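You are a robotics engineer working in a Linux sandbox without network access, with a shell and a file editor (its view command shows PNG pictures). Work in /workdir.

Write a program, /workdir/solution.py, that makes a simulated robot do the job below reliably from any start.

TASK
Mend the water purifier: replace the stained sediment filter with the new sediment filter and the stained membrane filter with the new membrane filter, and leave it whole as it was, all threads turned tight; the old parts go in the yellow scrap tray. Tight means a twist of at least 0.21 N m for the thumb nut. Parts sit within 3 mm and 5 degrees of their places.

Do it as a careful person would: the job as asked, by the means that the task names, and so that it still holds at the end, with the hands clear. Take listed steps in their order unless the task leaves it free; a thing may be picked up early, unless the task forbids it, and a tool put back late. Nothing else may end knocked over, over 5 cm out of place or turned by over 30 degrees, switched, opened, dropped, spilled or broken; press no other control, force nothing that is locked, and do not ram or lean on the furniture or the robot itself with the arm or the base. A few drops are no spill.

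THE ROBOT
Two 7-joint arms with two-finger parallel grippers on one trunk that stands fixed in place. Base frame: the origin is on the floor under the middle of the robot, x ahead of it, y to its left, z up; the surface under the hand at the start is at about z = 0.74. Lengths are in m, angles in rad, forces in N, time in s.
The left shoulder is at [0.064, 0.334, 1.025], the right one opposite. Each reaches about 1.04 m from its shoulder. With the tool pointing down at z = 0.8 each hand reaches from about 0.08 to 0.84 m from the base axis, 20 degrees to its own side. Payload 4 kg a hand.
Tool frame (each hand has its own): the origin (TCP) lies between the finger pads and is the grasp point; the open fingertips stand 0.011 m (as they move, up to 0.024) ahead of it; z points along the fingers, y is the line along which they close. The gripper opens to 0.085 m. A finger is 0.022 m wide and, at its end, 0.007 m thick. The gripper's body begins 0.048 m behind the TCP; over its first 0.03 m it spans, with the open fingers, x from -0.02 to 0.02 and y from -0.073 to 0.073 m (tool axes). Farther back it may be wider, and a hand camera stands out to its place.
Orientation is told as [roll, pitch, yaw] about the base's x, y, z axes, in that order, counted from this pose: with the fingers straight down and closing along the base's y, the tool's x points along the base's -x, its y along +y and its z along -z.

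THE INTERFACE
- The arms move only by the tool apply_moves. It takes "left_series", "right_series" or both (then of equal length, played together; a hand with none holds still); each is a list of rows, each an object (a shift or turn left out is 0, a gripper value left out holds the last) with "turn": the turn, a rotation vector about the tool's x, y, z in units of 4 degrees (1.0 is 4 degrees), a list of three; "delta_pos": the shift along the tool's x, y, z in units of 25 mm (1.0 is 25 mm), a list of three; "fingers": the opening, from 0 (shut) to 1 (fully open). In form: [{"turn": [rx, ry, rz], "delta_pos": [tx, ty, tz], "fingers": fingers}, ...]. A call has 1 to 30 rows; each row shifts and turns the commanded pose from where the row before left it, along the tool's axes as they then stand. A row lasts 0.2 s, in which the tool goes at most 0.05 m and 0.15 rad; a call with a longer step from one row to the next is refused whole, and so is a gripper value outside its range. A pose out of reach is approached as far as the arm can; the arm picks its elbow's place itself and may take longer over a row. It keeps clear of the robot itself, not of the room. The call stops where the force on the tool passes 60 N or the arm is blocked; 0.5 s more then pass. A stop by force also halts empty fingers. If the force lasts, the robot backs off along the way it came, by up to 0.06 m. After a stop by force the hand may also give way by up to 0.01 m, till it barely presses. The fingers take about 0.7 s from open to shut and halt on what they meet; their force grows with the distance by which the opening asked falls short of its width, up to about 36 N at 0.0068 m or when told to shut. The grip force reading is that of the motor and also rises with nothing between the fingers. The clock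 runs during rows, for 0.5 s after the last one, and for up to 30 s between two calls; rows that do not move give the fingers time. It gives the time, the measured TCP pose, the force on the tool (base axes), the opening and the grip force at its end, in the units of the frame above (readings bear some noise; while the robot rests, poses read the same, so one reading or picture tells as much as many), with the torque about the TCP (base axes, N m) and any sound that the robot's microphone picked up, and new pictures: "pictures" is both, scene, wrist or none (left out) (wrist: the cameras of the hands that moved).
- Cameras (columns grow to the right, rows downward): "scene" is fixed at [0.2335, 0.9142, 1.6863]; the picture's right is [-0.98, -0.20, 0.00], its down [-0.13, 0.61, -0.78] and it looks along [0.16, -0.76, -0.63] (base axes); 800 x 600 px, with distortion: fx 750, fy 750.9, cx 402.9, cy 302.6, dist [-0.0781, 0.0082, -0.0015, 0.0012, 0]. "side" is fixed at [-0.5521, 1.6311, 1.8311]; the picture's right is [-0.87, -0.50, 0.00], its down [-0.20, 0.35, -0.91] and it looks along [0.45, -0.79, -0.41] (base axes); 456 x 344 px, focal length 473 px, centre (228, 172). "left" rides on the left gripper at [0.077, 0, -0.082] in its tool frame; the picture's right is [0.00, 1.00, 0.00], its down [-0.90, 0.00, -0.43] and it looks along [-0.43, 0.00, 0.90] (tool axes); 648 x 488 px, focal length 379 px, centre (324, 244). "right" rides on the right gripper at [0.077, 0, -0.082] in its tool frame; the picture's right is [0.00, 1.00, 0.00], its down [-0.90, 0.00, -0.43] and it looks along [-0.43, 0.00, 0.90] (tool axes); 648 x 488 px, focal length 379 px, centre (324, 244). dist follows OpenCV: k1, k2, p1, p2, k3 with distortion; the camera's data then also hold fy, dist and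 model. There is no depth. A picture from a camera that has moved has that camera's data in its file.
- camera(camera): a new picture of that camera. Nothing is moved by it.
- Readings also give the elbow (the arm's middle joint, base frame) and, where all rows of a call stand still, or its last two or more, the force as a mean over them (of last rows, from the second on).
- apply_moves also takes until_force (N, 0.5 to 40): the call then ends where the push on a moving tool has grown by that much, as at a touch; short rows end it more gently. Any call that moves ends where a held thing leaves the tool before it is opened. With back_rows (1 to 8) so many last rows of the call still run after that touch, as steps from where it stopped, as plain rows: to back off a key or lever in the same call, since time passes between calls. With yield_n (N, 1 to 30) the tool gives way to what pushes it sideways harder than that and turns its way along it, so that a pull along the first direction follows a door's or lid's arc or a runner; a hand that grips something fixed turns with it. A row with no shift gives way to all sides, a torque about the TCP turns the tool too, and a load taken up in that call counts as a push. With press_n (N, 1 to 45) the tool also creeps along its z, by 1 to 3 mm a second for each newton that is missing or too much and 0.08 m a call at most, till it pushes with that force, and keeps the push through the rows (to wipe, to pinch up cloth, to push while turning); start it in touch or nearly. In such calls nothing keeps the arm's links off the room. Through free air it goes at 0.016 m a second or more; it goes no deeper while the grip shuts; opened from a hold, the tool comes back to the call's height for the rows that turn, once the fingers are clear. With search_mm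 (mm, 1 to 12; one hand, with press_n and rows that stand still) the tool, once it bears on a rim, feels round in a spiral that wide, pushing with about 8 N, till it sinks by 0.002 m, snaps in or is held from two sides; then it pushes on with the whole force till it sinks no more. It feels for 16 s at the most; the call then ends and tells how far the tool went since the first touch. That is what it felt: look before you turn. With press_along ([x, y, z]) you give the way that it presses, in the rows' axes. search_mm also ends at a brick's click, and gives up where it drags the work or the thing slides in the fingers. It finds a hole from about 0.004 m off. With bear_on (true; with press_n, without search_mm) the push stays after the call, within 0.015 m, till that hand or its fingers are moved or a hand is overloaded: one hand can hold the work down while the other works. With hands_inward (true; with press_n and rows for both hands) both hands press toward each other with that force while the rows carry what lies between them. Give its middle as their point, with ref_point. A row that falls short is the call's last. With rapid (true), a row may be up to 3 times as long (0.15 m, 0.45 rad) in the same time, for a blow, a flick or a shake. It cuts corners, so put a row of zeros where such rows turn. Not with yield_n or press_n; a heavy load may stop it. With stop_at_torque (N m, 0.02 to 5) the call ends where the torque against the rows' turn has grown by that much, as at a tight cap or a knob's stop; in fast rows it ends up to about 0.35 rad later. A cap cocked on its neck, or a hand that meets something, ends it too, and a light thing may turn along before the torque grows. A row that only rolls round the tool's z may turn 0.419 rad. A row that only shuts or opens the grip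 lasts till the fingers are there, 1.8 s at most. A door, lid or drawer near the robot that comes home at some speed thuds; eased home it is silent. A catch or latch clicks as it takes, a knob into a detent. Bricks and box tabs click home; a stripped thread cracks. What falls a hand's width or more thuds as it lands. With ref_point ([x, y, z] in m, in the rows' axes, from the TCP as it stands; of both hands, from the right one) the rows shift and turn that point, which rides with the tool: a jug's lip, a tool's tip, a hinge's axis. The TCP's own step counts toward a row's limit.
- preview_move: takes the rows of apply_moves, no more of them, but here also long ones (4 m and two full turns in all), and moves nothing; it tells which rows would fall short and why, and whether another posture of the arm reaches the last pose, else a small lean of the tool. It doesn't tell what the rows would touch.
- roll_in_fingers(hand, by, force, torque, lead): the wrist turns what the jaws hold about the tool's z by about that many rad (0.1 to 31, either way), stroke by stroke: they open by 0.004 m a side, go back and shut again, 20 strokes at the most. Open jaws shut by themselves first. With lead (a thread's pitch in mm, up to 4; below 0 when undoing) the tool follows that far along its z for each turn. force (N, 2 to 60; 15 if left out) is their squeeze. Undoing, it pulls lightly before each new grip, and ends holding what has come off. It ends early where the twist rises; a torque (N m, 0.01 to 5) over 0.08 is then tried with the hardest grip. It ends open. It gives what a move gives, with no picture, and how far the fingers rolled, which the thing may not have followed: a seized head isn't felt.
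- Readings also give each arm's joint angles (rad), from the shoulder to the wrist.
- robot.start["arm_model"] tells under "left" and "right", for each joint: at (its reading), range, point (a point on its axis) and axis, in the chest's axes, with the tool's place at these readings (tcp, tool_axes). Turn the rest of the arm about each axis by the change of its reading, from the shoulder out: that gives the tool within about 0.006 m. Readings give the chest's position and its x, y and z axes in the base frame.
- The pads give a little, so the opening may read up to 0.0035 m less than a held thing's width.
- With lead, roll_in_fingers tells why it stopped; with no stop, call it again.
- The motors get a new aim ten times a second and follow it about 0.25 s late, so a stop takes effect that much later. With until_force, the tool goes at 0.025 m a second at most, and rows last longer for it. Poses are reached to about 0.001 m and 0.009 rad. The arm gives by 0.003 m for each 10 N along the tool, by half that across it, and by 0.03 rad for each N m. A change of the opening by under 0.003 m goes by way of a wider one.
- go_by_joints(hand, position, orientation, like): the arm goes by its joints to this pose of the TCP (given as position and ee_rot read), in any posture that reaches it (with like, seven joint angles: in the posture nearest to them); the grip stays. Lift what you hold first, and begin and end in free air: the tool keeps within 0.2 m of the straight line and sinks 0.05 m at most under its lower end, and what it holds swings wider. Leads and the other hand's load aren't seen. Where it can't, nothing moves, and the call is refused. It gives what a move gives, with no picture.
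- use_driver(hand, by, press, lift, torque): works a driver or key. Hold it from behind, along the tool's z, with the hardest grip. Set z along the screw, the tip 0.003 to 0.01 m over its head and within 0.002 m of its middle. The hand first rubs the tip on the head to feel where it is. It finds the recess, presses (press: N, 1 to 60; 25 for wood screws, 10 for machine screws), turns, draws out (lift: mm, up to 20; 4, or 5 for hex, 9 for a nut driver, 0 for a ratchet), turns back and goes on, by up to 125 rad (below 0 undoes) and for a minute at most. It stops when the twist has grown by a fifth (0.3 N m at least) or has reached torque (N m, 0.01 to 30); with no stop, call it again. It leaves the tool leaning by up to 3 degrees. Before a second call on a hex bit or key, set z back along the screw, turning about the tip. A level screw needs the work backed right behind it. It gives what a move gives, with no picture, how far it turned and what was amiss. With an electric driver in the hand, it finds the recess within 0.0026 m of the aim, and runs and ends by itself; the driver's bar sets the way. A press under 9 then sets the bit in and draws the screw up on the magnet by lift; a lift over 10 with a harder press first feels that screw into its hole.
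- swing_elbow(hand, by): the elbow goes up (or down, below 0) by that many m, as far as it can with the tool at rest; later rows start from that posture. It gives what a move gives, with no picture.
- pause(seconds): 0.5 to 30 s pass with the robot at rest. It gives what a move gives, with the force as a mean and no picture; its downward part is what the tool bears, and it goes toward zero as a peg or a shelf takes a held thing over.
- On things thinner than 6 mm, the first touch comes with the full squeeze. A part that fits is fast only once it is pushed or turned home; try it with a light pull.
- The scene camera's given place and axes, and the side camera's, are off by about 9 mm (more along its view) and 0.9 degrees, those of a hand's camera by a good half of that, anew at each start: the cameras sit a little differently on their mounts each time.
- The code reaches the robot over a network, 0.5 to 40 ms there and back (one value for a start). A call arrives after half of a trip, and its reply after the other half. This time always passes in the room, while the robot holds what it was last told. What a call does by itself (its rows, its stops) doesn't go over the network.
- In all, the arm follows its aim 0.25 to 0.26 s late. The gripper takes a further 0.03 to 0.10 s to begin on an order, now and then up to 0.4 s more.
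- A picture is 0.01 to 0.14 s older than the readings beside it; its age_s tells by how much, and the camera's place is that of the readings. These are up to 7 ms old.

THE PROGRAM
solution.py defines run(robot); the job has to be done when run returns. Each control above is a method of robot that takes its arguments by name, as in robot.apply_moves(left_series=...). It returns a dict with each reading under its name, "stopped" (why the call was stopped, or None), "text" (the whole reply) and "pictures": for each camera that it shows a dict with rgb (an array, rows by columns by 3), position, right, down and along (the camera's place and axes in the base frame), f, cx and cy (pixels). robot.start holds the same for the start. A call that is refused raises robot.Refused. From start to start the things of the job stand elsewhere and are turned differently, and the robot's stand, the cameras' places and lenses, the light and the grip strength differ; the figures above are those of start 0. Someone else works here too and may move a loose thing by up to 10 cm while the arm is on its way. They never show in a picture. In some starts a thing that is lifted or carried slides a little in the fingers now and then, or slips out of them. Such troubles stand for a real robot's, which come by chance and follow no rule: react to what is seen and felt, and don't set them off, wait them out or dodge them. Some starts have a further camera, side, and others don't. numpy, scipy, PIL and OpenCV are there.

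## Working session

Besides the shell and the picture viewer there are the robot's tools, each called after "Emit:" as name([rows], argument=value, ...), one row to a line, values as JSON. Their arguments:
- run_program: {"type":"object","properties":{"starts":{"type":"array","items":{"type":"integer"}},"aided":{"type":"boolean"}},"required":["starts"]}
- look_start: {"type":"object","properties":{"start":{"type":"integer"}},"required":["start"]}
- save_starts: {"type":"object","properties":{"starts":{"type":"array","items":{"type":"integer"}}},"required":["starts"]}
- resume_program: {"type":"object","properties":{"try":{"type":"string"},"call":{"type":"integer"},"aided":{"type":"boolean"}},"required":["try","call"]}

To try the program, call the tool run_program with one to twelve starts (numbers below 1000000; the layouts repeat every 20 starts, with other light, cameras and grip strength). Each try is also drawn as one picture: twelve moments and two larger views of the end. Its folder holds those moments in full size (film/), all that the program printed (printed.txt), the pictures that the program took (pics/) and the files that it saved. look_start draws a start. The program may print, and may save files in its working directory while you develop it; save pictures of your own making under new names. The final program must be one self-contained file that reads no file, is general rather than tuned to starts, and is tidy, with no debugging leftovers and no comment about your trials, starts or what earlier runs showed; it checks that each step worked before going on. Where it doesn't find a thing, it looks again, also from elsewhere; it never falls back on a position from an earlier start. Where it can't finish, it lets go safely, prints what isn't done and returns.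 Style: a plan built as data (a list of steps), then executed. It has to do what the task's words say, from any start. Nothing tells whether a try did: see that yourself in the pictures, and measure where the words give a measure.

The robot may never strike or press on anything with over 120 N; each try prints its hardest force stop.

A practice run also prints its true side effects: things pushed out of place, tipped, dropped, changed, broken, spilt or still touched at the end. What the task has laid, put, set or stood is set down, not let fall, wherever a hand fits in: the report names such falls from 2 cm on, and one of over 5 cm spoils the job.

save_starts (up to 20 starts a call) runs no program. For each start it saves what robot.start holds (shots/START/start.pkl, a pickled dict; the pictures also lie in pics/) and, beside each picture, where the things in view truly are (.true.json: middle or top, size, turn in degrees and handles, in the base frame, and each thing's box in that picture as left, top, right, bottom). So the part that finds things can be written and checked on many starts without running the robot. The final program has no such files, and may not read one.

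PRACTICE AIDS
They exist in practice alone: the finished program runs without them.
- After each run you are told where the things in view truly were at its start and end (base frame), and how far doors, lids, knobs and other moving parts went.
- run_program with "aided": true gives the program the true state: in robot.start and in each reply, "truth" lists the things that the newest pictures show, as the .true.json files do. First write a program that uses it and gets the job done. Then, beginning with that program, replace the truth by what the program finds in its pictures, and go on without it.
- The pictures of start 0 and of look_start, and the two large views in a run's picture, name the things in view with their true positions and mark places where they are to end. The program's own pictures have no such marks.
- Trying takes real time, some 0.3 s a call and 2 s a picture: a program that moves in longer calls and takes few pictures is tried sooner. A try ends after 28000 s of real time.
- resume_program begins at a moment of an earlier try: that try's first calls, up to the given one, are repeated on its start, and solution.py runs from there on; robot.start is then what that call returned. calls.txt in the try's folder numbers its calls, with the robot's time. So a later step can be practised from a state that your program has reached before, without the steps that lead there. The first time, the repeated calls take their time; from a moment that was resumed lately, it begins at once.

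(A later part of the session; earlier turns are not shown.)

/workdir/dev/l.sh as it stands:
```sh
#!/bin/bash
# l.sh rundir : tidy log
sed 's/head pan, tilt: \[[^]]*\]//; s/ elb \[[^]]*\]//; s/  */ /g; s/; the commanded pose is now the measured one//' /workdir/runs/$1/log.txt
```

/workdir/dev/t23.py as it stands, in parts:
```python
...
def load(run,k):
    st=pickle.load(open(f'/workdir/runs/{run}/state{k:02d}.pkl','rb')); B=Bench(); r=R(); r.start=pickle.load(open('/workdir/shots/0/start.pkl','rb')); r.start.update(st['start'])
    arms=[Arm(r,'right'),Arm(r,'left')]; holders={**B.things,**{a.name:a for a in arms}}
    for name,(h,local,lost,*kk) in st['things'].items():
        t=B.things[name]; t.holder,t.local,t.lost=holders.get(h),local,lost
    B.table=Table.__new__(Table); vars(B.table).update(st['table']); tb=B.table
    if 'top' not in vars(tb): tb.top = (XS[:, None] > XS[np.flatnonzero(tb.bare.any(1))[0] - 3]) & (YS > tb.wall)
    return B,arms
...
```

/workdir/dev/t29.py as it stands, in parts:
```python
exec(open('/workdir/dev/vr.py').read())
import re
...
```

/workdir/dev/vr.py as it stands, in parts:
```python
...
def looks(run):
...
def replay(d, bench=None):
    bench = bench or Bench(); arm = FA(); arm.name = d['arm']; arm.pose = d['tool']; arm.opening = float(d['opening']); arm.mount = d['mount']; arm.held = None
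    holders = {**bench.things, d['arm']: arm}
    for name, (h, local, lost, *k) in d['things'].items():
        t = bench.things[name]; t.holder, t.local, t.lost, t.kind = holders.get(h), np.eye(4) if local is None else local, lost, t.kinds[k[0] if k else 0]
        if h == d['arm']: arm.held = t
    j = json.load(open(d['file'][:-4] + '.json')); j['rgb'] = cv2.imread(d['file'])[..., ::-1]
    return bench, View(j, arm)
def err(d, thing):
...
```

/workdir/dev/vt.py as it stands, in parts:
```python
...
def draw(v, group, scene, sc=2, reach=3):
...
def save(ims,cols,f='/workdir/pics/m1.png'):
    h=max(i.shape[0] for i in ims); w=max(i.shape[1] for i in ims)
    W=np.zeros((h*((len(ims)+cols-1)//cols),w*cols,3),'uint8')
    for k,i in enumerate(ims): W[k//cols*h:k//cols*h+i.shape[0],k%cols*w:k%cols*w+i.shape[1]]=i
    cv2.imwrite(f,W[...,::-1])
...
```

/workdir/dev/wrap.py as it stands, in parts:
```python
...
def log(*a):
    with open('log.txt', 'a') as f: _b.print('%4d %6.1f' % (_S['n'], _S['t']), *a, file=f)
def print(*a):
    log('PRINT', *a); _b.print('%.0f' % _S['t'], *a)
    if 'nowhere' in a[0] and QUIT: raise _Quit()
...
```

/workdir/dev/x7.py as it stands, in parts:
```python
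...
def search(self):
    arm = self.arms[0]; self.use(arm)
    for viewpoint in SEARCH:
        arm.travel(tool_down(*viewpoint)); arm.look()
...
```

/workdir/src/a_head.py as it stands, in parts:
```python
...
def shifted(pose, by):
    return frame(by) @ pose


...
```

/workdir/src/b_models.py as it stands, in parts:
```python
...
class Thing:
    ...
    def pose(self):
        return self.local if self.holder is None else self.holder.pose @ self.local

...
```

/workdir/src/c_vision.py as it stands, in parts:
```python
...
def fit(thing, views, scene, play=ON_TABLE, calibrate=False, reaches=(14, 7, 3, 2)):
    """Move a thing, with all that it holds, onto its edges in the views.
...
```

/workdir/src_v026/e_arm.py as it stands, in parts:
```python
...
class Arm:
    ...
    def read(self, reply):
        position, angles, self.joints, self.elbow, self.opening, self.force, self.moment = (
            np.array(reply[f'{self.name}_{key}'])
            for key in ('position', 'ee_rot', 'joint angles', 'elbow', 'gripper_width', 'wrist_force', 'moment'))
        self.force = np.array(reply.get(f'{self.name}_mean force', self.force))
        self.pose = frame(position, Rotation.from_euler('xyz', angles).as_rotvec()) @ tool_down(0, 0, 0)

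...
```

```bash
cd /workdir; dev/l.sh 027_start46 | grep -n "second pipe" | grep fit | tail -5 | cut -c1-170; dev/l.sh 027_start56 | grep "fit clamp" | cut -c1-170 | awk 'NR>2' | head -20; echo; dev/l.sh 027_start58 | awk '/STEP 12/,/PRINT/' | tail -32 | cut -c1-190
```

```text
800: 728 1326.5 fit second pipe sup 0.00 moved [0. 0. 0.] at [648.3 -69.4 740. ] -30.4 err [-36.7 -70.4 -0.5] -0.4 tilt 0
801: 728 1326.5 fit second pipe sup 0.05 moved [2.1 0.4 0. ] at [663.1 14.4 740. ] -35.7 err [-21.9 13.4 -0.4] -5.7 tilt 0
802: 728 1326.5 fit second pipe sup 0.11 moved [ 0.6 -2.2 -0. ] at [ 592.6 -129.2 740. ] -69.3 err [ -92.4 -130.2 -0.5] -39.3 tilt 0
803: 728 1326.5 fit second pipe sup 0.58 moved [-2.4 -1.4 -0. ] at [685.6 0.6 740. ] -30.0 err [ 0.6 -0.4 -0.5] -0.0 tilt 0
804: 728 1326.5 fit second pipe sup 0.06 moved [ 2. -2.5 0. ] at [ 582. -108.5 740. ] -62.8 err [-103. -109.5 -0.4] -32.8 tilt 0
 292 563.6 fit clamp plate sup 0.35 moved [0. 0.3 0. ] at [ 333.8 -277.9 740. ] -90.0 err [-0.2 -0.9 0. ] 0.0 tilt 0
 292 563.6 fit clamp plate sup 0.10 moved [-6.1 13. 0. ] at [ 333.9 -369. 740. ] -89.9 err [ -0.1 -92. 0. ] 0.1 tilt 0
 292 563.6 fit clamp plate sup 0.29 moved [-6.1 -2. 0. ] at [ 333.9 -354. 740. ] -89.9 err [ -0.1 -77. 0. ] 0.1 tilt 0
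 292 563.6 fit clamp plate sup 0.68 moved [-6.1 8. 0. ] at [ 333.9 -314. 740. ] -89.9 err [ -0.1 -37. 0. ] 0.1 tilt 0
 292 563.6 fit clamp plate sup 0.35 moved [-6.2 2.1 0. ] at [ 333.8 -277.9 740. ] -90.0 err [-0.2 -0.9 0. ] 0.0 tilt 0
 294 566.3 fit clamp plate sup 0.68 moved [ 0. -0. 0.] at [ 333.9 -314. 740. ] -89.9 err [ -0.1 -37. 0. ] 0.1 tilt 0

 387 760.3 r rows1 until_force=5 [542.4 -43.2 820.9] rot [-0.002, 0.0, -1.573] F [0.5, 0.0, 0.2] M [0.0, -0.01, 0.01] w 0.0362 
 388 762.9 r rows10 until_force=5 [542.4 -43.5 776.8] rot [-0.003, 0.0, -1.573] F [-0.5, -0.2, -0.1] M [0.02, 0.0, 0.01] w 0.0362 
 389 764.0 r grip [542.4 -43.5 777. ] rot [-0.002, 0.0, -1.566] F [0.6, 0.7, -0.4] M [0.14, -0.06, 0.0] w 0.0122 
 390 766.0 r rows7 until_force=12 [543.4 -42.6 806.5] rot [-0.002, 0.0, -1.564] F [-0.2, 0.4, -1.6] M [-0.03, -0.01, 0.02] w 0.0122 
 391 768.1 r rows8 [544.1 -43.9 995.5] rot [-0.003, -0.002, -1.564] F [0.7, 0.0, -0.6] M [0.04, -0.03, -0.01] w 0.0122 
 392 770.9 r joints [ 354.5 -125. 997.5] rot [0.004, 0.0, -1.396] F [0.2, 1.8, -2.6] M [-0.02, 0.01, 0.03] w 0.0122 
 394 771.9 LOOK right held clamp plate err [-0.2 -0.9 -0.5] -0.1 tilt 0
 394 771.9 fit purifier sup 0.84 moved [ 0.4 0.3 -0. ] at [ 414.4 -113.9 740. ] -79.3 err [ 0.4 0.1 -0. ] 0.7 tilt 0
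 395 774.2 r joints [ 415.4 -113.9 997.8] rot [0.0, -0.002, -1.382] F [1.0, 0.3, -2.3] M [-0.01, 0.04, 0.0] w 0.0122 
 396 775.4 r rows3 [ 413.6 -113.4 970.8] rot [0.002, -0.002, -1.382] F [0.1, -0.2, -0.9] M [0.04, -0.01, 0.04] w 0.0122 
 397 778.9 r rows30 until_force=2 [ 415.6 -114. 954.8] rot [0.0, -0.007, -1.38] F [-0.4, 0.1, -0.2] M [-0.15, -0.03, -0.02] w 0.0122 FORCE
 398 781.5 r rows10 press_n=2 [ 414.8 -113.8 952.2] rot [0.0, 0.003, -1.388] F [0.1, -0.3, -3.1] M [0.02, 0.04, -0.14] w 0.0122 
 400 783.3 r rows1 [ 414.7 -113.9 951.8] rot [-0.003, -0.002, -1.386] F [-0.2, -0.1, -1.6] M [0.05, 0.08, -0.24] w 0.0122 
 401 785.9 r rows24 until_force=2 [ 414.8 -114.4 941.8] rot [-0.002, 0.002, -1.384] F [-0.3, -1.6, -1.0] M [-0.04, 0.02, -0.18] w 0.0122 FORCE
 402 789.5 r rows15 press_n=2 [ 414.9 -113.7 940.4] rot [-0.002, -0.007, -1.386] F [-1.3, 0.4, 0.9] M [-0.33, -0.03, -0.24] w 0.0122 
 404 791.2 r rows1 [ 414.9 -115.1 940.4] rot [-0.002, -0.007, -1.384] F [-0.5, 0.9, 0.9] M [-0.29, -0.01, -0.2] w 0.0122 
 405 792.3 r rows14 until_force=2 [ 414.7 -115.1 939.7] rot [0.0, -0.012, -1.384] F [-1.1, -0.2, 0.3] M [-0.25, 0.0, -0.23] w 0.0122 FORCE
 406 794.9 r rows10 press_n=2 [ 414.5 -114.3 940.2] rot [0.002, -0.007, -1.384] F [-0.5, -0.8, 0.2] M [-0.32, -0.03, -0.19] w 0.0122 
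 408 796.6 r rows1 [ 414.5 -114.3 939.7] rot [0.002, -0.011, -1.384] F [-1.2, 0.8, 1.8] M [-0.46, -0.01, -0.19] w 0.0122 
 409 797.7 r rows14 until_force=2 [ 414.6 -114.8 939.8] rot [0.002, -0.011, -1.384] F [-2.1, -0.6, -0.6] M [-0.12, 0.02, -0.2] w 0.0122 FORCE
 410 801.2 r rows15 press_n=2 [ 415.2 -113.7 939.5] rot [-0.003, -0.012, -1.388] F [-1.3, 1.1, 1.3] M [-0.4, -0.04, -0.18] w 0.0122 
 412 803.0 r rows1 [ 415.2 -113.8 939.6] rot [-0.003, -0.011, -1.388] F [-2.7, 2.5, 0.9] M [-0.4, 0.03, -0.19] w 0.0122 
 413 804.2 r rows13 until_force=2 [ 415. -114.7 939.1] rot [0.0, -0.014, -1.386] F [-1.5, -0.4, -1.3] M [-0.16, 0.0, -0.2] w 0.0122 FORCE
 414 806.0 r rows9 until_force=8 [ 415. -114.1 936.5] rot [0.0, -0.017, -1.384] F [-1.6, -0.1, 0.8] M [-0.32, -0.01, -0.25] w 0.0122 FORCE
 415 807.0 r grip [ 415.5 -113.8 936.6] rot [-0.004, 0.002, -1.384] F [-0.5, 0.1, -0.2] M [0.0, -0.01, -0.01] w 0.0363 
 416 808.1 r rows3 [ 413.6 -114.8 1000.8] rot [-0.002, 0.004, -1.384] F [0.6, 0.0, 0.1] M [-0.03, -0.01, -0.02] w 0.0363 
 417 809.3 r grip [ 413.5 -114.7 999.8] rot [-0.002, 0.004, -1.384] F [-0.2, -0.2, -0.8] M [0.02, -0.02, 0.0] w 0.0 
 418 810.0 r rows1 [ 415.4 -114.7 998.9] rot [-0.002, 0.004, -1.384] F [0.1, 0.4, 0.2] M [0.0, 0.04, -0.03] w 0.0 
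 419 811.3 r rows3 [ 415.5 -113.6 973.9] rot [-0.002, 0.003, -1.386] F [1.9, 1.1, -0.5] M [-0.01, -0.03, 0.0] w 0.0 
 420 814.4 r rows17 until_force=3 [ 417.1 -114.7 957.9] rot [-0.002, 0.003, -1.384] F [-1.5, 0.1, 0.5] M [0.0, 0.05, 0.01] w 0.0 FORCE
 421 815.3 r rows2 [ 417.7 -114.2 999.5] rot [0.0, 0.003, -1.384] F [-0.4, 0.5, 0.5] M [-0.02, 0.0, 0.03] w 0.0 
 421 815.3 PRINT put_in: the clamp plate does not sit in its place
```

```bash
cd /workdir; dev/l.sh 027_start60 | awk '/STEP 19/,/PRINT/' | cut -c1-190 | head -60; python3 - <<'EOF'
import pickle,numpy as np
s=pickle.load(open('shots/0/start.pkl','rb'))
m=s['arm_model']['right']; np.set_printoptions(precision=3,suppress=True)
print(np.array(m['range'])); print(np.array(m['point']))
EOF
```

```text
 813 1423.2 STEP 19 put_in first pipe cpu 111
 814 1424.3 r grip [ 404.2 -113.9 989.7] rot [0.002, 0.003, -2.236] F [-0.2, -0.4, -0.9] M [0.03, 0.01, 0.0] w 0.04
 815 1427.8 r joints [ 541.6 -168.3 990.4] rot [0.0, -0.003, -1.573] F [0.2, -0.4, -0.4] M [-0.02, 0.02, -0.01] w 0.04
 816 1428.5 r grip [ 541.4 -168.2 990.5] rot [0.0, -0.003, -1.573] F [0.1, 0.5, -0.1] M [0.01, 0.03, -0.01] w 0.04
 818 1429.5 LOOK right 
 818 1429.5 fit scrap tray sup 0.59 moved [-0.3 -0.1 -0. ] at [ 482.6 -358.9 740. ] 82.6 err [ 0.6 0.1 18.5] -0.4 tilt None
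 818 1429.5 fit first pipe sup 0.63 moved [-0. 0.6 -0. ] at [ 541.3 -167.9 740. ] -90.1 err [ 0.3 1.1 -0.5] -0.1 tilt 0
 819 1436.6 r rows30 until_force=5 [ 540.9 -168.4 842.6] rot [0.0, -0.003, -1.573] F [-0.2, 0.4, -0.2] M [0.0, 0.02, 0.02] w 0.04
 820 1438.3 r rows6 until_force=5 [ 541.1 -168.3 813.6] rot [0.0, -0.003, -1.573] F [-0.3, -0.1, 0.2] M [-0.02, 0.04, 0.03] w 0.04
 822 1439.3 LOOK right 
 822 1439.3 fit first pipe sup 0.74 moved [ 0.1 -1.7 -0. ] at [ 541.4 -169.6 740. ] -89.9 err [ 0.4 -0.6 -0.5] 0.1 tilt 0
 822 1439.3 fit first pipe sup 0.63 moved [-0. 0. 0.] at [ 541.4 -169.5 740. ] -89.9 err [ 0.4 -0.5 -0.5] 0.1 tilt 0
 823 1440.6 r rows1 until_force=5 [ 541.6 -170.1 814. ] rot [0.0, -0.003, -1.573] F [-0.6, 0.4, 0.4] M [0.02, -0.02, 0.01] w 0.04
 824 1443.1 r rows10 until_force=5 [ 541.3 -169.9 768.9] rot [0.0, -0.003, -1.573] F [-0.4, -0.6, -0.4] M [0.01, 0.01, 0.01] w 0.04
 825 1444.2 r grip [ 541.4 -169.9 768.9] rot [0.0, -0.004, -1.564] F [0.0, -0.1, -0.1] M [-0.01, -0.01, 0.01] w 0.0135
 826 1446.1 r rows7 until_force=12 [ 541.3 -170.5 798.9] rot [0.0, -0.004, -1.564] F [1.0, 0.9, 0.3] M [0.04, 0.0, 0.04] w 0.0135
 827 1448.2 r rows8 [ 541.4 -170.1 989.3] rot [0.002, -0.004, -1.564] F [0.3, 0.2, -0.6] M [0.02, 0.0, -0.01] w 0.0135
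 828 1452.2 r joints [449.7 42.3 990. ] rot [0.0, 0.0, -2.23] F [0.3, 0.0, 0.8] M [-0.03, 0.01, -0.01] w 0.0135
 830 1453.2 LOOK right held first pipe err [-0.9 -0.4 -1.2] 0.2 tilt 0
 830 1453.2 fit purifier sup 0.77 moved [-0.4 -0.4 -0. ] at [450.5 -54.7 740. ] -127.9 err [ 0.5 0.3 -0. ] 0.1 tilt 0
 831 1455.0 r joints [496.6 5. 989.5] rot [-0.002, 0.0, -2.23] F [-0.4, -0.4, -0.6] M [-0.03, 0.03, 0.02] w 0.0135
 832 1456.1 r rows3 until_force=5 [496.9 4.7 976.3] rot [0.0, -0.002, -2.23] F [0.1, -0.1, -0.3] M [0.01, -0.01, -0.01] w 0.0135
 834 1457.1 LOOK right held first pipe err [-0.6 -0.8 -1.6] 0.2 tilt 0
 834 1457.1 fit purifier sup 0.57 moved [-0.1 0.1 -0. ] at [450.5 -54.5 740. ] -127.8 err [ 0.5 0.5 -0. ] 0.2 tilt 0
 834 1457.1 fit purifier sup 0.68 moved [ 0. -0.1 0. ] at [450.5 -54.7 740. ] -127.9 err [ 0.5 0.3 -0. ] 0.1 tilt 0
 835 1459.3 r rows1 [496.9 4.8 974.6] rot [0.0, -0.002, -2.23] F [0.6, 0.1, -0.3] M [-0.03, 0.03, -0.04] w 0.0135
 836 1464.5 r rows30 until_force=2 [496.1 4.7 949.7] rot [0.0, -0.002, -2.23] F [-0.1, -0.3, 0.1] M [-0.04, 0.05, 0.02] w 0.0135 FORCE
 837 1467.1 r rows10 press_n=2 [496. 4.5 949.4] rot [0.0, -0.004, -2.231] F [-0.1, 0.0, 0.9] M [-0.07, 0.02, -0.01] w 0.0135
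 839 1469.0 r rows18 until_force=2 [496. 4.3 949.4] rot [0.0, -0.002, -2.231] F [-0.2, -0.2, 1.6] M [-0.04, 0.08, 0.01] w 0.0135 FORCE
 840 1472.5 r rows15 press_n=2 [496.1 4.8 949.5] rot [0.0, -0.004, -2.231] F [-0.4, -1.5, 3.6] M [-0.11, 0.05, -0.06] w 0.0135
 842 1474.2 r rows1 [496. 4.7 949.5] rot [0.0, -0.002, -2.231] F [0.0, -1.9, 2.4] M [-0.08, 0.04, -0.04] w 0.0135
 843 1475.5 r rows18 until_force=2 [495.8 4.5 949.3] rot [0.0, -0.002, -2.231] F [0.0, -1.2, 0.3] M [-0.08, -0.02, -0.02] w 0.0135 FORCE
 844 1480.0 r rows20 press_n=2 [496. 5.1 949.9] rot [0.0, -0.002, -2.229] F [-0.6, 0.3, 0.2] M [-0.02, 0.02, 0.03] w 0.0135
 846 1482.1 r rows18 until_force=2 [496.3 4.6 949.7] rot [0.0, -0.002, -2.231] F [-0.6, 0.1, 0.6] M [-0.04, 0.05, -0.01] w 0.0135 FORCE
 847 1487.6 r rows25 press_n=2 [497.2 4.7 950.4] rot [0.0, -0.002, -2.231] F [-0.8, 0.7, 1.2] M [-0.1, 0.15, 0.0] w 0.0135
 849 1489.3 r rows1 [496.8 4.8 949.9] rot [0.0, -0.002, -2.23] F [-1.7, -2.2, -0.5] M [-0.05, 0.01, -0.01] w 0.0135
 850 1490.3 r rows18 until_force=2 [496.7 4.9 949.9] rot [0.0, -0.002, -2.23] F [-0.1, 0.1, 1.3] M [-0.06, 0.03, -0.05] w 0.0135 FORCE
 851 1493.8 r rows15 press_n=2 [496.5 5.1 949.6] rot [0.0, -0.003, -2.23] F [-0.2, -0.7, 2.6] M [-0.13, 0.08, -0.06] w 0.0135
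 853 1495.5 r rows1 [496.4 4.9 949.5] rot [0.0, -0.002, -2.232] F [-0.5, -1.4, 2.9] M [-0.04, 0.02, -0.02] w 0.0135
 854 1496.6 r rows18 until_force=2 [496.3 4.8 949.5] rot [0.0, -0.002, -2.231] F [-0.1, -1.2, 1.1] M [-0.04, 0.0, -0.01] w 0.0135 FORCE
 855 1503.1 r rows30 press_n=2 [497.3 3.9 950.2] rot [0.0, -0.002, -2.231] F [0.0, 0.1, -0.7] M [-0.01, 0.03, 0.02] w 0.0135
 857 1505.3 r rows18 until_force=2 [496.5 4.5 949.7] rot [0.0, -0.002, -2.231] F [0.1, 0.2, 0.4] M [-0.03, 0.0, 0.03] w 0.0135 FORCE
 858 1508.8 r rows15 press_n=2 [496.5 4.8 949.5] rot [-0.002, -0.004, -2.231] F [-2.2, -1.2, 1.6] M [-0.06, 0.06, -0.01] w 0.0135
 860 1510.5 r rows1 [496.7 4.8 949.7] rot [0.0, -0.003, -2.23] F [-0.9, -0.5, 2.1] M [-0.09, 0.06, 0.01] w 0.0135
 861 1512.0 r rows2 [496.2 4.7 989.8] rot [0.0, 0.0, -2.23] F [-0.3, -0.1, -1.0] M [0.0, 0.0, 0.05] w 0.0135
 862 1515.4 r joints [343.1 46.5 990.1] rot [-0.004, 0.0, -1.052] F [0.6, -0.5, -0.5] M [0.0, 0.01, 0.02] w 0.0135
 864 1516.5 LOOK right held first pipe err [ 0.8 -1. -1.2] -0.3 tilt 0
 865 1523.0 r rows30 until_force=5 [343.1 46.3 842.5] rot [-0.004, 0.0, -1.052] F [0.2, 0.0, 0.5] M [-0.01, 0.02, 0.02] w 0.0135
 866 1524.9 r rows7 until_force=5 [343.1 46.3 808.4] rot [-0.002, 0.0, -1.052] F [1.4, -0.2, 0.0] M [0.0, 0.0, -0.02] w 0.0135
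 867 1528.4 r rows30 until_force=3 [343.4 46.7 768.7] rot [-0.002, 0.0, -1.052] F [-0.8, -0.7, 0.5] M [-0.05, 0.04, 0.04] w 0.0135 FORCE
 868 1529.5 r grip [343.4 46.7 768.8] rot [-0.002, 0.0, -1.044] F [-0.4, 0.1, -0.1] M [0.03, 0.01, 0.02] w 0.0402
 869 1531.9 r rows9 [343. 47.1 991. ] rot [0.0, 0.0, -1.044] F [-0.8, 0.1, -0.1] M [-0.02, 0.05, -0.03] w 0.0402
 871 1532.9 LOOK right 
 871 1532.9 fit first pipe sup 0.56 moved [-0.4 1.2 0. ] at [342.8 48.3 740. ] -60.0 err [-0.2 0.3 -0.4] 0.0 tilt 0
 871 1532.9 PRINT put_in: the first pipe does not go into its place
[[-3.054  3.054]
 [-2.199  2.199]
 [-3.054  3.054]
 [ 0.035  2.531]
 [-3.054  3.054]
 [-2.042  2.042]
 [-3.054  3.054]]
[[ 0.06  -0.33  -0.128]
 [ 0.06  -0.335  0.   ]
 [ 0.065 -0.342  0.21 ]
 [ 0.069 -0.335  0.421]
 [ 0.271 -0.288  0.435]
 [ 0.375 -0.267  0.443]
 [ 0.375 -0.267  0.276]]
```

```bash
cd /workdir; for r in runs/027_* runs/022_*; do r=${r#runs/}; echo -n "$r: "; dev/l.sh $r | awk '/STEP/{if(s)printf "%s[%s] ", s, z; s=""; z=""} /STEP (9|11|12|18|19) /{s=$4} /until_force=2 /{match($0,/\[[^]]*\]/); split(substr($0,RSTART+1,RLENGTH-2),a," "); z=z " " a[3]} END{print ""}'; done; cat dev/vr.py
```

```text
027_start43: 9[ 884.7 884.4] 11[ 884.9 884.4] 12[ 954.1 942.2 936.4 931.2] 18[ 951. 950.4 939.] 19[ 949.5 948.7 949.7 949.2 949.3 946.8 937.2] 
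027_start46: 9[ 885.6 883.8] 11[ 885.4 884.2] 12[ 954.8 943.2 931.6] 18[] 
027_start54: 9[ 885.3 884.1] 11[ 891.8 884.] 12[ 933. 931.7] 18[ 947.7 935.7] 19[ 938.7 936.8] 
027_start55: 9[ 885.5 883.] 11[ 884.7 883.1] 12[ 934.7 931.6] 18[ 949.7 948.1 936.] 19[ 950.3 950.4 938.9] 
027_start56: 9[ 884.8 883.9] 11[ 885. 884.4] 12[] 
027_start58: 9[ 884.7 884.6] 11[ 885.1 883.1] 12[ 954.8 941.8 939.7 939.8 939.1 954.2 940. 930.7] 18[ 950. 945.4 936.8] 19[ 948.1 935.9] 
027_start59: 9[ 887.4 884.8] 11[ 885.6 884.1] 12[ 955.8 939.7 932.] 18[ 949.5 936.3] 19[ 951.1 950.9 950.2 939.3] 
027_start60: 9[ 885.1 883.7] 11[ 884.9 883.9] 12[ 954.2 942.9 935.3 931.8] 18[ 950.5 949.9 944.7 936.5] 19[ 949.7 949.4 949.3 949.7 949.9 949.5 949.7 949.1 936.4] 
022_start21: 9[ 888. 886.4] 11[ 889.1 886.5] 12[ 942.1 934.9 933.2 955.9 933. 956.9 944.2 933.3 956.9 933. 934.2 933.] 
022_start22: 9[ 888.3 886.] 11[ 887.1 885.9] 12[ 957.1 948.9 943.7 933.8] 18[ 953.3 952.8 952.7 952.4 952.2 939.5] 19[ 951.5 939.7] 
022_start24: 9[ 887.4 886.2] 11[ 887.1 886.5] 12[ 942.7 956.6 943.1 934.4] 18[ 951.1 951.3 944.3] 19[ 943.6] 
022_start25: 9[ 888.7 886.8] 11[ 888.7 886.3] 12[ 936.1 934.2] 18[ 952.9 952.4 951.9 939.6] 19[ 952.3 951.9 939.3] 
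022_start27: 9[ 887.4 886.2] 11[ 887.4 886.4] 12[ 957.9 939.8] 
022_start28: 9[ 888.7 886.8] 11[ 888.4 885.9] 12[ 957.1 951.2 943.9 934.5] 18[ 951.8 939.3] 19[ 952.3 952. 942.8] 
022_start29: 9[ 886.8 885.7] 11[ 888.6 886.6 885.8 885.] 12[ 963.1 952.2 947.4 939.6] 18[] 
022_start30: 9[ 893.4] 11[ 887. 885.6] 12[ 935.6 934.4 937.5 956.5 942.8 933.] 18[ 947.6] 19[ 951.2 946.2] 
022_start31: 9[ 889.5 886.7] 11[ 888.1 886.1] 12[ 957.3 948.8 942.6 957.1 953.4 945.4 934.4] 18[ 953. 952.9 946.1] 19[ 950.5 941.1] 
022_start32: 9[ 888.1 885.8] 11[ 895.4 895.8 895.8 895.8 895.9 895.8 895.4 903.5 886.7] 12[ 958.2 952.3 947. 944.1 939.5] 18[ 952.9 953.1 952.7 952.9 952.6 952.4 952.8 952.8 952.6 952.8 952.8 952.7 952.7 952.7 953. 953. 953.3 953. 952.6 952.2 951.8] 
022_start33: 9[ 887.1 887. 888.5 886.4] 11[ 889. 886.4] 12[ 962.6 962.7 950. 941.7] 18[ 952.2 951.5 941.] 19[] 
022_start37: 9[ 888.6] 11[ 903.1 885.9] 12[ 957.5 953.7 948.2 940.7] 18[ 951.9 942.2] 19[] 
# replay of logged views
import sys, pickle, json, glob
exec(''.join(open('/workdir/src/'+f).read() for f in sorted(__import__('os').listdir('/workdir/src'))))
exec('def draw' + open('/workdir/dev/vt.py').read().split('def draw')[1].split('def calibrated')[0])
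np.set_printoptions(suppress=True, linewidth=200, precision=1)
class FA(Arm):
    def __init__(s): pass
def looks(run):
    L = {}
    with open(f'/workdir/runs/{run}/views.pkl', 'rb') as f:
        while True:
            try: d = pickle.load(f)
            except EOFError: break
            L[d['n']] = d
    for d, p in zip(L.values(), sorted([p for p in glob.glob(f'/workdir/runs/{run}/pics/*.png') if '/000_' not in p], key=lambda p: int(p.split('/')[-1].split('_')[0]))): d['file'] = p
    return L
def replay(d, bench=None):
    bench = bench or Bench(); arm = FA(); arm.name = d['arm']; arm.pose = d['tool']; arm.opening = float(d['opening']); arm.mount = d['mount']; arm.held = None
    holders = {**bench.things, d['arm']: arm}
    for name, (h, local, lost, *k) in d['things'].items():
        t = bench.things[name]; t.holder, t.local, t.lost, t.kind = holders.get(h), np.eye(4) if local is None else local, lost, t.kinds[k[0] if k else 0]
        if h == d['arm']: arm.held = t
    j = json.load(open(d['file'][:-4] + '.json')); j['rgb'] = cv2.imread(d['file'])[..., ::-1]
    return bench, View(j, arm)
def err(d, thing):
    name = {'purifier': 'purifier base', 'scrap tray': 'scrap'}.get(thing.name, thing.name.replace('new ', ''))
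    name = 'thumb nut' if 'nut' in name else 'link pipe' if 'pipe' in name else name
    c = thing.middle
    xs = [x for x in d['truth'] if x['name'] == name]
    if not xs: return np.full(3, np.nan)
    x = min(xs, key=lambda x: np.linalg.norm(np.array(x.get('centre', x.get('top'))) - c))
    return (c - x.get('centre', x.get('top'))) * 1000
```

```bash
cd /workdir; cat > dev/t32.py <<'EOF'
import re,glob,numpy as np
np.set_printoptions(precision=2,suppress=True,linewidth=200)
for run in sorted(glob.glob('runs/027_*')+glob.glob('runs/022_*')):
    step=None; first=None; n=0; held=''
    for l in open(run+'/log.txt'):
        if 'STEP' in l: step=l.split('STEP')[1].split('cpu')[0]; first=None; n=0
        if step and 'put_in' in step and 'pipe' in step:
            if 'LOOK' in l and 'held' in l: held=l.split('err')[1].split('tilt')[0]
            if 'fit purifier' in l: base=l.split('err')[1].split('tilt')[0]
            m=re.search(r'until_force=(\d) \[([^]]*)\] rot \[([^]]*)\] F \[([^]]*)\] M \[([^]]*)\]',l)
            if m:
                p=np.array(m[2].split(),float); r=np.array(m[3].split(','),float); F=np.array(m[4].split(','),float); M=np.array(m[5].split(','),float)
                if m[1]=='2':
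                    n+=1
                    if first is None: first=(p,r)
                if m[1]=='8':
                    c,s=np.cos(r[2]),np.sin(r[2]); R=np.array([[c,s],[-s,c]])
                    print(run[5:], step[3:15], n, 'd', R@(p-first[0])[:2], 'F', R@F[:2], 'dyaw %.3f'%(r[2]-first[1][2]), 'Mz', M[2], 'held',held.strip(),'base',base.strip()); first=None
EOF
python3 dev/t32.py | sed 's/  */ /g'
cat > /tmp/v.py <<'EOF'
exec(open('/workdir/dev/vr.py').read())
L=looks('027_start56'); d=L[292]; b,v=replay(d); print(d['file'])
p=b.things['clamp plate']; print(p.pose[:3,3], err(d,p))
import inspect
EOF
python3 /tmp/v.py; grep -n "def draw" -A22 dev/vt.py
```

```text
022_start22 put_in seco 6 d [-1.47 0.51] F [ 0.26 -0.52] dyaw -0.004 Mz -0.01 held [-0.3 0.1 -0.7] 0.5 base [ 0.4 -1.6 0. ] 0.4
022_start22 put_in firs 2 d [-0.08 0.31] F [-0.59 -1.16] dyaw -0.002 Mz -0.06 held [-0.2 -1. -0.9] 0.4 base [ 0.1 -0.6 0. ] 0.4
022_start24 put_in seco 3 d [-0.18 0.26] F [0.08 0.85] dyaw 0.002 Mz 0.02 held [ 0.2 -0.2 -0.5] -0.4 base [-1.5 -0.4 -0. ] -0.2
022_start24 put_in firs 1 d [-0.08 0.29] F [-0.24 -0.27] dyaw 0.000 Mz -0.02 held [-0.4 0.3 3.2] 0.3 base [-0.8 0.7 -0. ] -0.3
022_start25 put_in seco 4 d [-1.09 -0.13] F [0. 0.] dyaw 0.003 Mz 0.01 held [ 0.4 -1. -1. ] -0.0 base [-0.3 -2.8 -0. ] 0.3
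022_start25 put_in firs 3 d [0.6 0.07] F [0.7 0.08] dyaw 0.000 Mz 0.03 held [-0.8 -1.1 -1.3] 0.3 base [-0.3 -0.5 -0. ] 0.3
022_start28 put_in seco 2 d [0.21 0.09] F [ 1.06 -0.77] dyaw 0.001 Mz 0.01 held [ 0. -0. -0.9] 0.5 base [ 1. -0.1 0. ] 0.2
022_start28 put_in firs 3 d [-0.7 0.04] F [-0.39 0.22] dyaw -0.001 Mz 0.0 held [-0.2 0.7 -1.3] 0.3 base [0.8 0. 0. ] 0.3
022_start30 put_in seco 1 d [-0.06 -0.28] F [-0.27 1.5 ] dyaw -0.003 Mz -0.08 held [-0.1 0.7 -1.7] 0.2 base [-0.3 0.6 0. ] 0.7
022_start30 put_in firs 2 d [0.34 0.58] F [ 1.08 -1.09] dyaw -0.002 Mz -0.07 held [ 0.9 0.6 -1. ] -0.3 base [1.1 1. 0. ] 0.8
022_start31 put_in seco 3 d [-0.18 -1.22] F [-0.12 -0.82] dyaw -0.005 Mz -0.07 held [-0.2 0.2 -0.8] -0.4 base [ 0.6 -0.9 -0. ] 0.3
022_start31 put_in firs 2 d [-0.29 -0.13] F [0.9 0.09] dyaw 0.000 Mz -0.01 held [ 0.5 0.3 -0.7] 0.5 base [ 0.3 0.1 -0. ] 0.5
022_start33 put_in seco 3 d [-0.97 1.23] F [-0.79 0.32] dyaw -0.002 Mz 0.0 held [-0.1 0.8 -0.7] 0.6 base [-1.4 -1. -0. ] 0.6
022_start37 put_in seco 2 d [ 1.28 -0.22] F [-0.74 -0.43] dyaw 0.001 Mz 0.0 held [ 0.3 -1.8 -0.6] 0.4 base [ 0.8 -0.3 -0. ] 0.3
027_start43 put_in seco 3 d [ 1.87 -0.64] F [0.23 0.2 ] dyaw 0.000 Mz 0.02 held [-1.2 -1.4 -1.5] 0.3 base [ 0.3 -0.3 -0. ] 0.5
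027_start43 put_in firs 7 d [0.08 0.06] F [-0.53 0.47] dyaw -0.001 Mz 0.02 held [-0.5 -1.4 -0.9] -0.5 base [ 0.3 -0.8 -0. ] 0.5
027_start54 put_in seco 2 d [ 0.08 -0.21] F [-0.01 0.28] dyaw 0.000 Mz 0.01 held [-0.3 0.3 -1.3] -0.1 base [ 0.3 -0.4 -0. ] -0.0
027_start54 put_in firs 2 d [-0.14 -0. ] F [-0.7 -0.17] dyaw 0.000 Mz -0.04 held [-0.1 0.5 -0.7] 0.2 base [-0.2 0.5 -0. ] -0.1
027_start55 put_in seco 3 d [0.96 0.35] F [ 0.04 -0.3 ] dyaw 0.000 Mz -0.03 held [-0.4 -0.5 -1.1] 0.5 base [-1.1 -0.7 -0. ] 0.5
027_start55 put_in firs 3 d [ 0.33 -0.15] F [1.2 0.08] dyaw 0.000 Mz -0.02 held [ 0.2 -1.9 -0.4] -0.5 base [-0.6 -0.9 -0. ] 0.4
027_start58 put_in seco 3 d [-0.12 -0.69] F [ 0.37 -0.78] dyaw 0.005 Mz -0.07 held [-0.4 -0.1 -0.8] -0.2 base [ 0.2 -0.7 -0. ] -0.1
027_start58 put_in firs 2 d [-0.76 -0.28] F [-0.23 -0.16] dyaw 0.000 Mz -0.05 held [-0.6 -0.6 -0.7] -0.3 base [ 0.3 -0.5 -0. ] -0.2
027_start59 put_in seco 2 d [-0.49 0.41] F [-0.47 0.83] dyaw 0.000 Mz -0.01 held [ 0.2 -0.1 -1.4] -0.1 base [-1.7 -0.5 -0. ] -0.2
027_start59 put_in firs 4 d [1.24 0.96] F [1.39 0.17] dyaw -0.003 Mz -0.04 held [-0.5 -2.2 -0.9] -0.5 base [-1.1 -0.7 -0. ] -0.2
027_start60 put_in seco 4 d [ 1.8 -1. ] F [1.22 0.07] dyaw -0.002 Mz -0.03 held [-0.8 -1.3 -1.1] -0.1 base [ 0.9 0.8 -0. ] 0.0
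027_start60 put_in firs 9 d [-1.09 0.42] F [-0.06 -1.06] dyaw -0.002 Mz 0.0 held [ 0.2 0.3 -0.2] 0.1 base [ 0.8 0.5 -0. ] 0.1
/workdir/runs/027_start56/pics/331_right.png
[ 0.3 -0.3  0.7] [-0.2 -1.2  0. ]
27:def draw(v, group, scene, sc=2, reach=3):
28-    im=(255*(v.image/1.15).clip(0,1)**0.8).astype('uint8'); im=cv2.resize(im,None,fx=sc,fy=sc,interpolation=cv2.INTER_CUBIC)
29-    p,n,st=v.expected_edges(group,scene)
30-    if len(p):
31-        px=v.project(p); f,c=v.found_edges(p,n,st,reach,group[0].kind.faint)
32-        for a,b,cc in zip(px,f,c):
33-            ok=cc>0.5 and np.linalg.norm(a-b)<1.5
34-            cv2.circle(im,tuple(np.round((a+.5)*sc-.5).astype(int)),1,(0,255,0) if ok else (255,0,0),-1)
35-    return im
36-def save(ims,cols,f='/workdir/pics/m1.png'):
37-    h=max(i.shape[0] for i in ims); w=max(i.shape[1] for i in ims)
38-    W=np.zeros((h*((len(ims)+cols-1)//cols),w*cols,3),'uint8')
39-    for k,i in enumerate(ims): W[k//cols*h:k//cols*h+i.shape[0],k%cols*w:k%cols*w+i.shape[1]]=i
40-    cv2.imwrite(f,W[...,::-1])
41-def calibrated(s):
42-    arm=FakeArm(); V=[load(f,arm) for f in sorted(glob.glob(rundir(s)+'/shot_C*.pkl'))]
43-    T=true_purifier(max((v.truth for v in V),key=len)); S=purifier(T@level(.003,-.003,0,.02))
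44-    sup=fit(S[0],V,S,calibrate=True,reaches=(20,12,6,3,2))
45-    return arm,V,S,T,sup
46-def calibrated(s):
47-    arm=FakeArm(); V=[load(f,arm) for f in sorted(glob.glob(rundir(s)+'/shot_[RC]?.pkl'))]
48-    T=true_purifier(max((v.truth for v in V),key=len)); S=purifier(T@level(.003,-.003,0,.02))
49-    sup=fit(S[0],V,S,calibrate=True,reaches=(20,12,6,3,2))
```

```bash
cd /workdir; cat > /tmp/v.py <<'EOF'
exec(open('/workdir/dev/vr.py').read())
L=looks('027_start56'); d=L[292]; b,v=replay(d)
p=b.things['clamp plate']
a=draw(v,[p],b.scene,sc=1); p.local=shifted(p.local,(0,-0.0365,0)); fit(p,[v],b.scene); c=draw(v,[p],b.scene,sc=1)
save([a,c],2)
EOF
python3 /tmp/v.py
```

```text
(no output)
```

View /workdir/pics/m1.png

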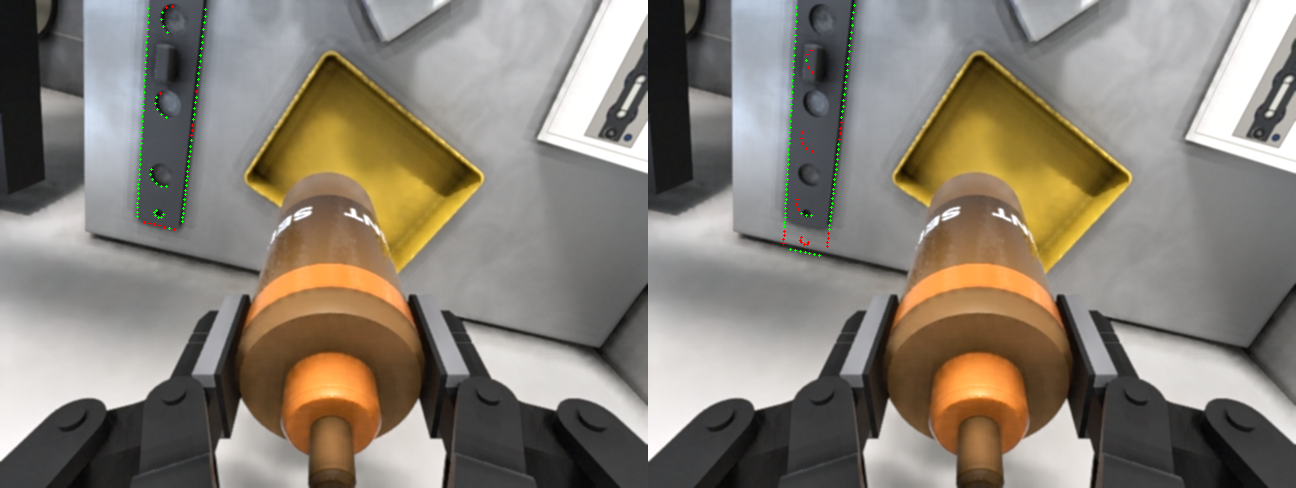

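```bash
cd /workdir; grep -H "not where it was" runs/0{12,13,14,18,22,23,24,25,26,27}_*/log.txt | sed 's/runs.//; s/.log.txt//; s/  */ /g' | cut -c1-120; cat dev/t23.py | head -40
```

```text
014_start0: 424 763.4 PRINT put_in: the new membrane filter is not where it was
014_start0: 455 821.5 PRINT put_in: the new membrane filter is not where it was
014_start0: 476 865.2 PRINT put_in: the new membrane filter is not where it was
014_start0: 507 926.8 PRINT put_in: the new membrane filter is not where it was
014_start3: 367 674.2 PRINT put_in: the clamp plate is not where it was
014_start6: 393 712.8 PRINT put_in: the clamp plate is not where it was
022_start24: 321 583.6 PRINT scrap: the second pipe is not where it was
022_start24: 429 751.3 PRINT screw_on: the second pipe is not where it was
022_start27: 500 895.4 PRINT screw_on: the first nut is not where it was
022_start28: 396 684.2 PRINT screw_on: the second nut is not where it was
022_start29: 354 660.5 PRINT put_in: the second pipe is not where it was
022_start29: 369 684.5 PRINT put_in: the first pipe is not where it was
022_start31: 668 1113.7 PRINT put_in: the second pipe is not where it was
022_start33: 289 518.5 PRINT scrap: the stained sediment filter is not where it was set down
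022_start33: 352 632.6 PRINT put_in: the first pipe is not where it was
022_start33: 358 648.1 PRINT put_in: the first pipe is not where it was
022_start33: 759 1288.0 PRINT put_in: the first pipe is not where it was
022_start33: 772 1314.4 PRINT put_in: the first pipe is not where it was
022_start33: 780 1325.6 PRINT put_in: the first pipe is not where it was
022_start33: 793 1352.0 PRINT put_in: the first pipe is not where it was
022_start33: 801 1363.1 PRINT put_in: the first pipe is not where it was
022_start33: 814 1389.3 PRINT put_in: the first pipe is not where it was
022_start37: 289 512.0 PRINT put_in: the second pipe is not where it was
023_start25: 372 696.8 PRINT scrap: the stained membrane filter is not where it was set down
024_start28: 113 312.3 PRINT drop: the new sediment filter is not where it was
024_start28: 137 400.8 PRINT drop: the new sediment filter is not where it was
024_start28: 161 481.3 PRINT drop: the new sediment filter is not where it was
024_start28: 185 562.3 PRINT drop: the new sediment filter is not where it was
024_start28: 209 643.8 PRINT drop: the new sediment filter is not where it was
024_start28: 233 717.8 PRINT drop: the new sediment filter is not where it was
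024_start28: 257 791.9 PRINT drop: the new sediment filter is not where it was
024_start33: 88 255.7 PRINT drop: the new sediment filter is not where it was
024_start33: 108 317.3 PRINT drop: the new sediment filter is not where it was
024_start33: 128 379.8 PRINT drop: the new sediment filter is not where it was
024_start33: 148 439.5 PRINT drop: the new sediment filter is not where it was
024_start33: 168 494.6 PRINT drop: the new sediment filter is not where it was
024_start33: 201 608.1 PRINT drop: the new sediment filter is not where it was
024_start33: 221 659.4 PRINT drop: the new sediment filter is not where it was
025_start22: 98 265.8 PRINT drop: the first pipe is not where it was
025_start22: 186 526.3 PRINT drop: the first pipe is not where it was
025_start22: 251 715.1 PRINT drop: the first pipe is not where it was
025_start22: 338 976.9 PRINT drop: the first pipe is not where it was set down
025_start22: 402 1161.1 PRINT drop: the first pipe is not where it was
025_start22: 481 1439.2 PRINT drop: the first pipe is not where it was set down
025_start28: 204 476.1 PRINT drop: the first nut is not where it was
025_start28: 226 547.8 PRINT drop: the first nut is not where it was
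025_start28: 292 715.6 PRINT drop: the first nut is not where it was
025_start33: 112 304.1 PRINT drop: the first pipe is not where it was
025_start33: 254 655.2 PRINT drop: the first nut is not where it was
025_start33: 300 758.1 PRINT drop: the first nut is not where it was
025_start33: 313 793.7 PRINT drop: the first nut is not where it was
025_start33: 326 834.8 PRINT drop: the first nut is not where it was
025_start33: 339 869.9 PRINT drop: the first nut is not where it was
027_start46: 728 1326.5 PRINT put_in: the second pipe is not where it was
027_start56: 292 563.6 PRINT scrap: the clamp plate is not where it was
exec(open('/workdir/dev/vr.py').read())
import time
class R: pass
def load(run,k):
    st=pickle.load(open(f'/workdir/runs/{run}/state{k:02d}.pkl','rb')); B=Bench(); r=R(); r.start=pickle.load(open('/workdir/shots/0/start.pkl','rb')); r.start.update(st['start'])
    arms=[Arm(r,'right'),Arm(r,'left')]; holders={**B.things,**{a.name:a for a in arms}}
    for name,(h,local,lost,*kk) in st['things'].items():
        t=B.things[name]; t.holder,t.local,t.lost=holders.get(h),local,lost
    B.table=Table.__new__(Table); vars(B.table).update(st['table']); tb=B.table
    if 'top' not in vars(tb): tb.top = (XS[:, None] > XS[np.flatnonzero(tb.bare.any(1))[0] - 3]) & (YS > tb.wall)
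    return B,arms
if __name__=='__main__':
  for s in (21,22,24,25,27,28,30,31,32,33):
    B,arms=load(f'022_start{s}',8); out=[]
    out.append('margin %.3f'%min(max(a.headroom(t,B.seat(t)[:2,3]) for a in arms) for t in B.things.values() if t.name in B.seats and 'carbon' not in t.name and 'polish' not in t.name))
    t0=time.process_time()
    for name,k in (('new sediment filter',1),('first nut',2),('first pipe',1)):
        t=B.things[name]; keep=t.kind,t.holder,t.local
        for arm in arms:
          for phase in (0,1):
            t.kind=t.kinds[k]; t.holder=arm; arm.hold=t.kind.slant if phase else t.kind.hold; t.local=np.linalg.inv(arm.hold.tool)
            if phase: t.turn_up()
            try: sp=B.free_spot(t,[arm])
            except Trouble: out.append('none'); continue
            hold=replace(arm.hold,tool=np.linalg.inv(t.local)) if phase else t.kind.slant
            e=B.ease(arm,hold,height_map(B.besides(t)),TABLE,sp[None,:2,3],np.array([heading(sp)]))[0,0]
            out.append('%s%s%d %.0f'%(name.split()[-1][0],arm.name[0],phase,e*1000))
        t.kind,t.holder,t.local=keep
    print(s,*out,'cpu %.1f'%((time.process_time()-t0)/12),sep=' | ',flush=True)grep: runs/012_*/log.txt: No such file or directory
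```

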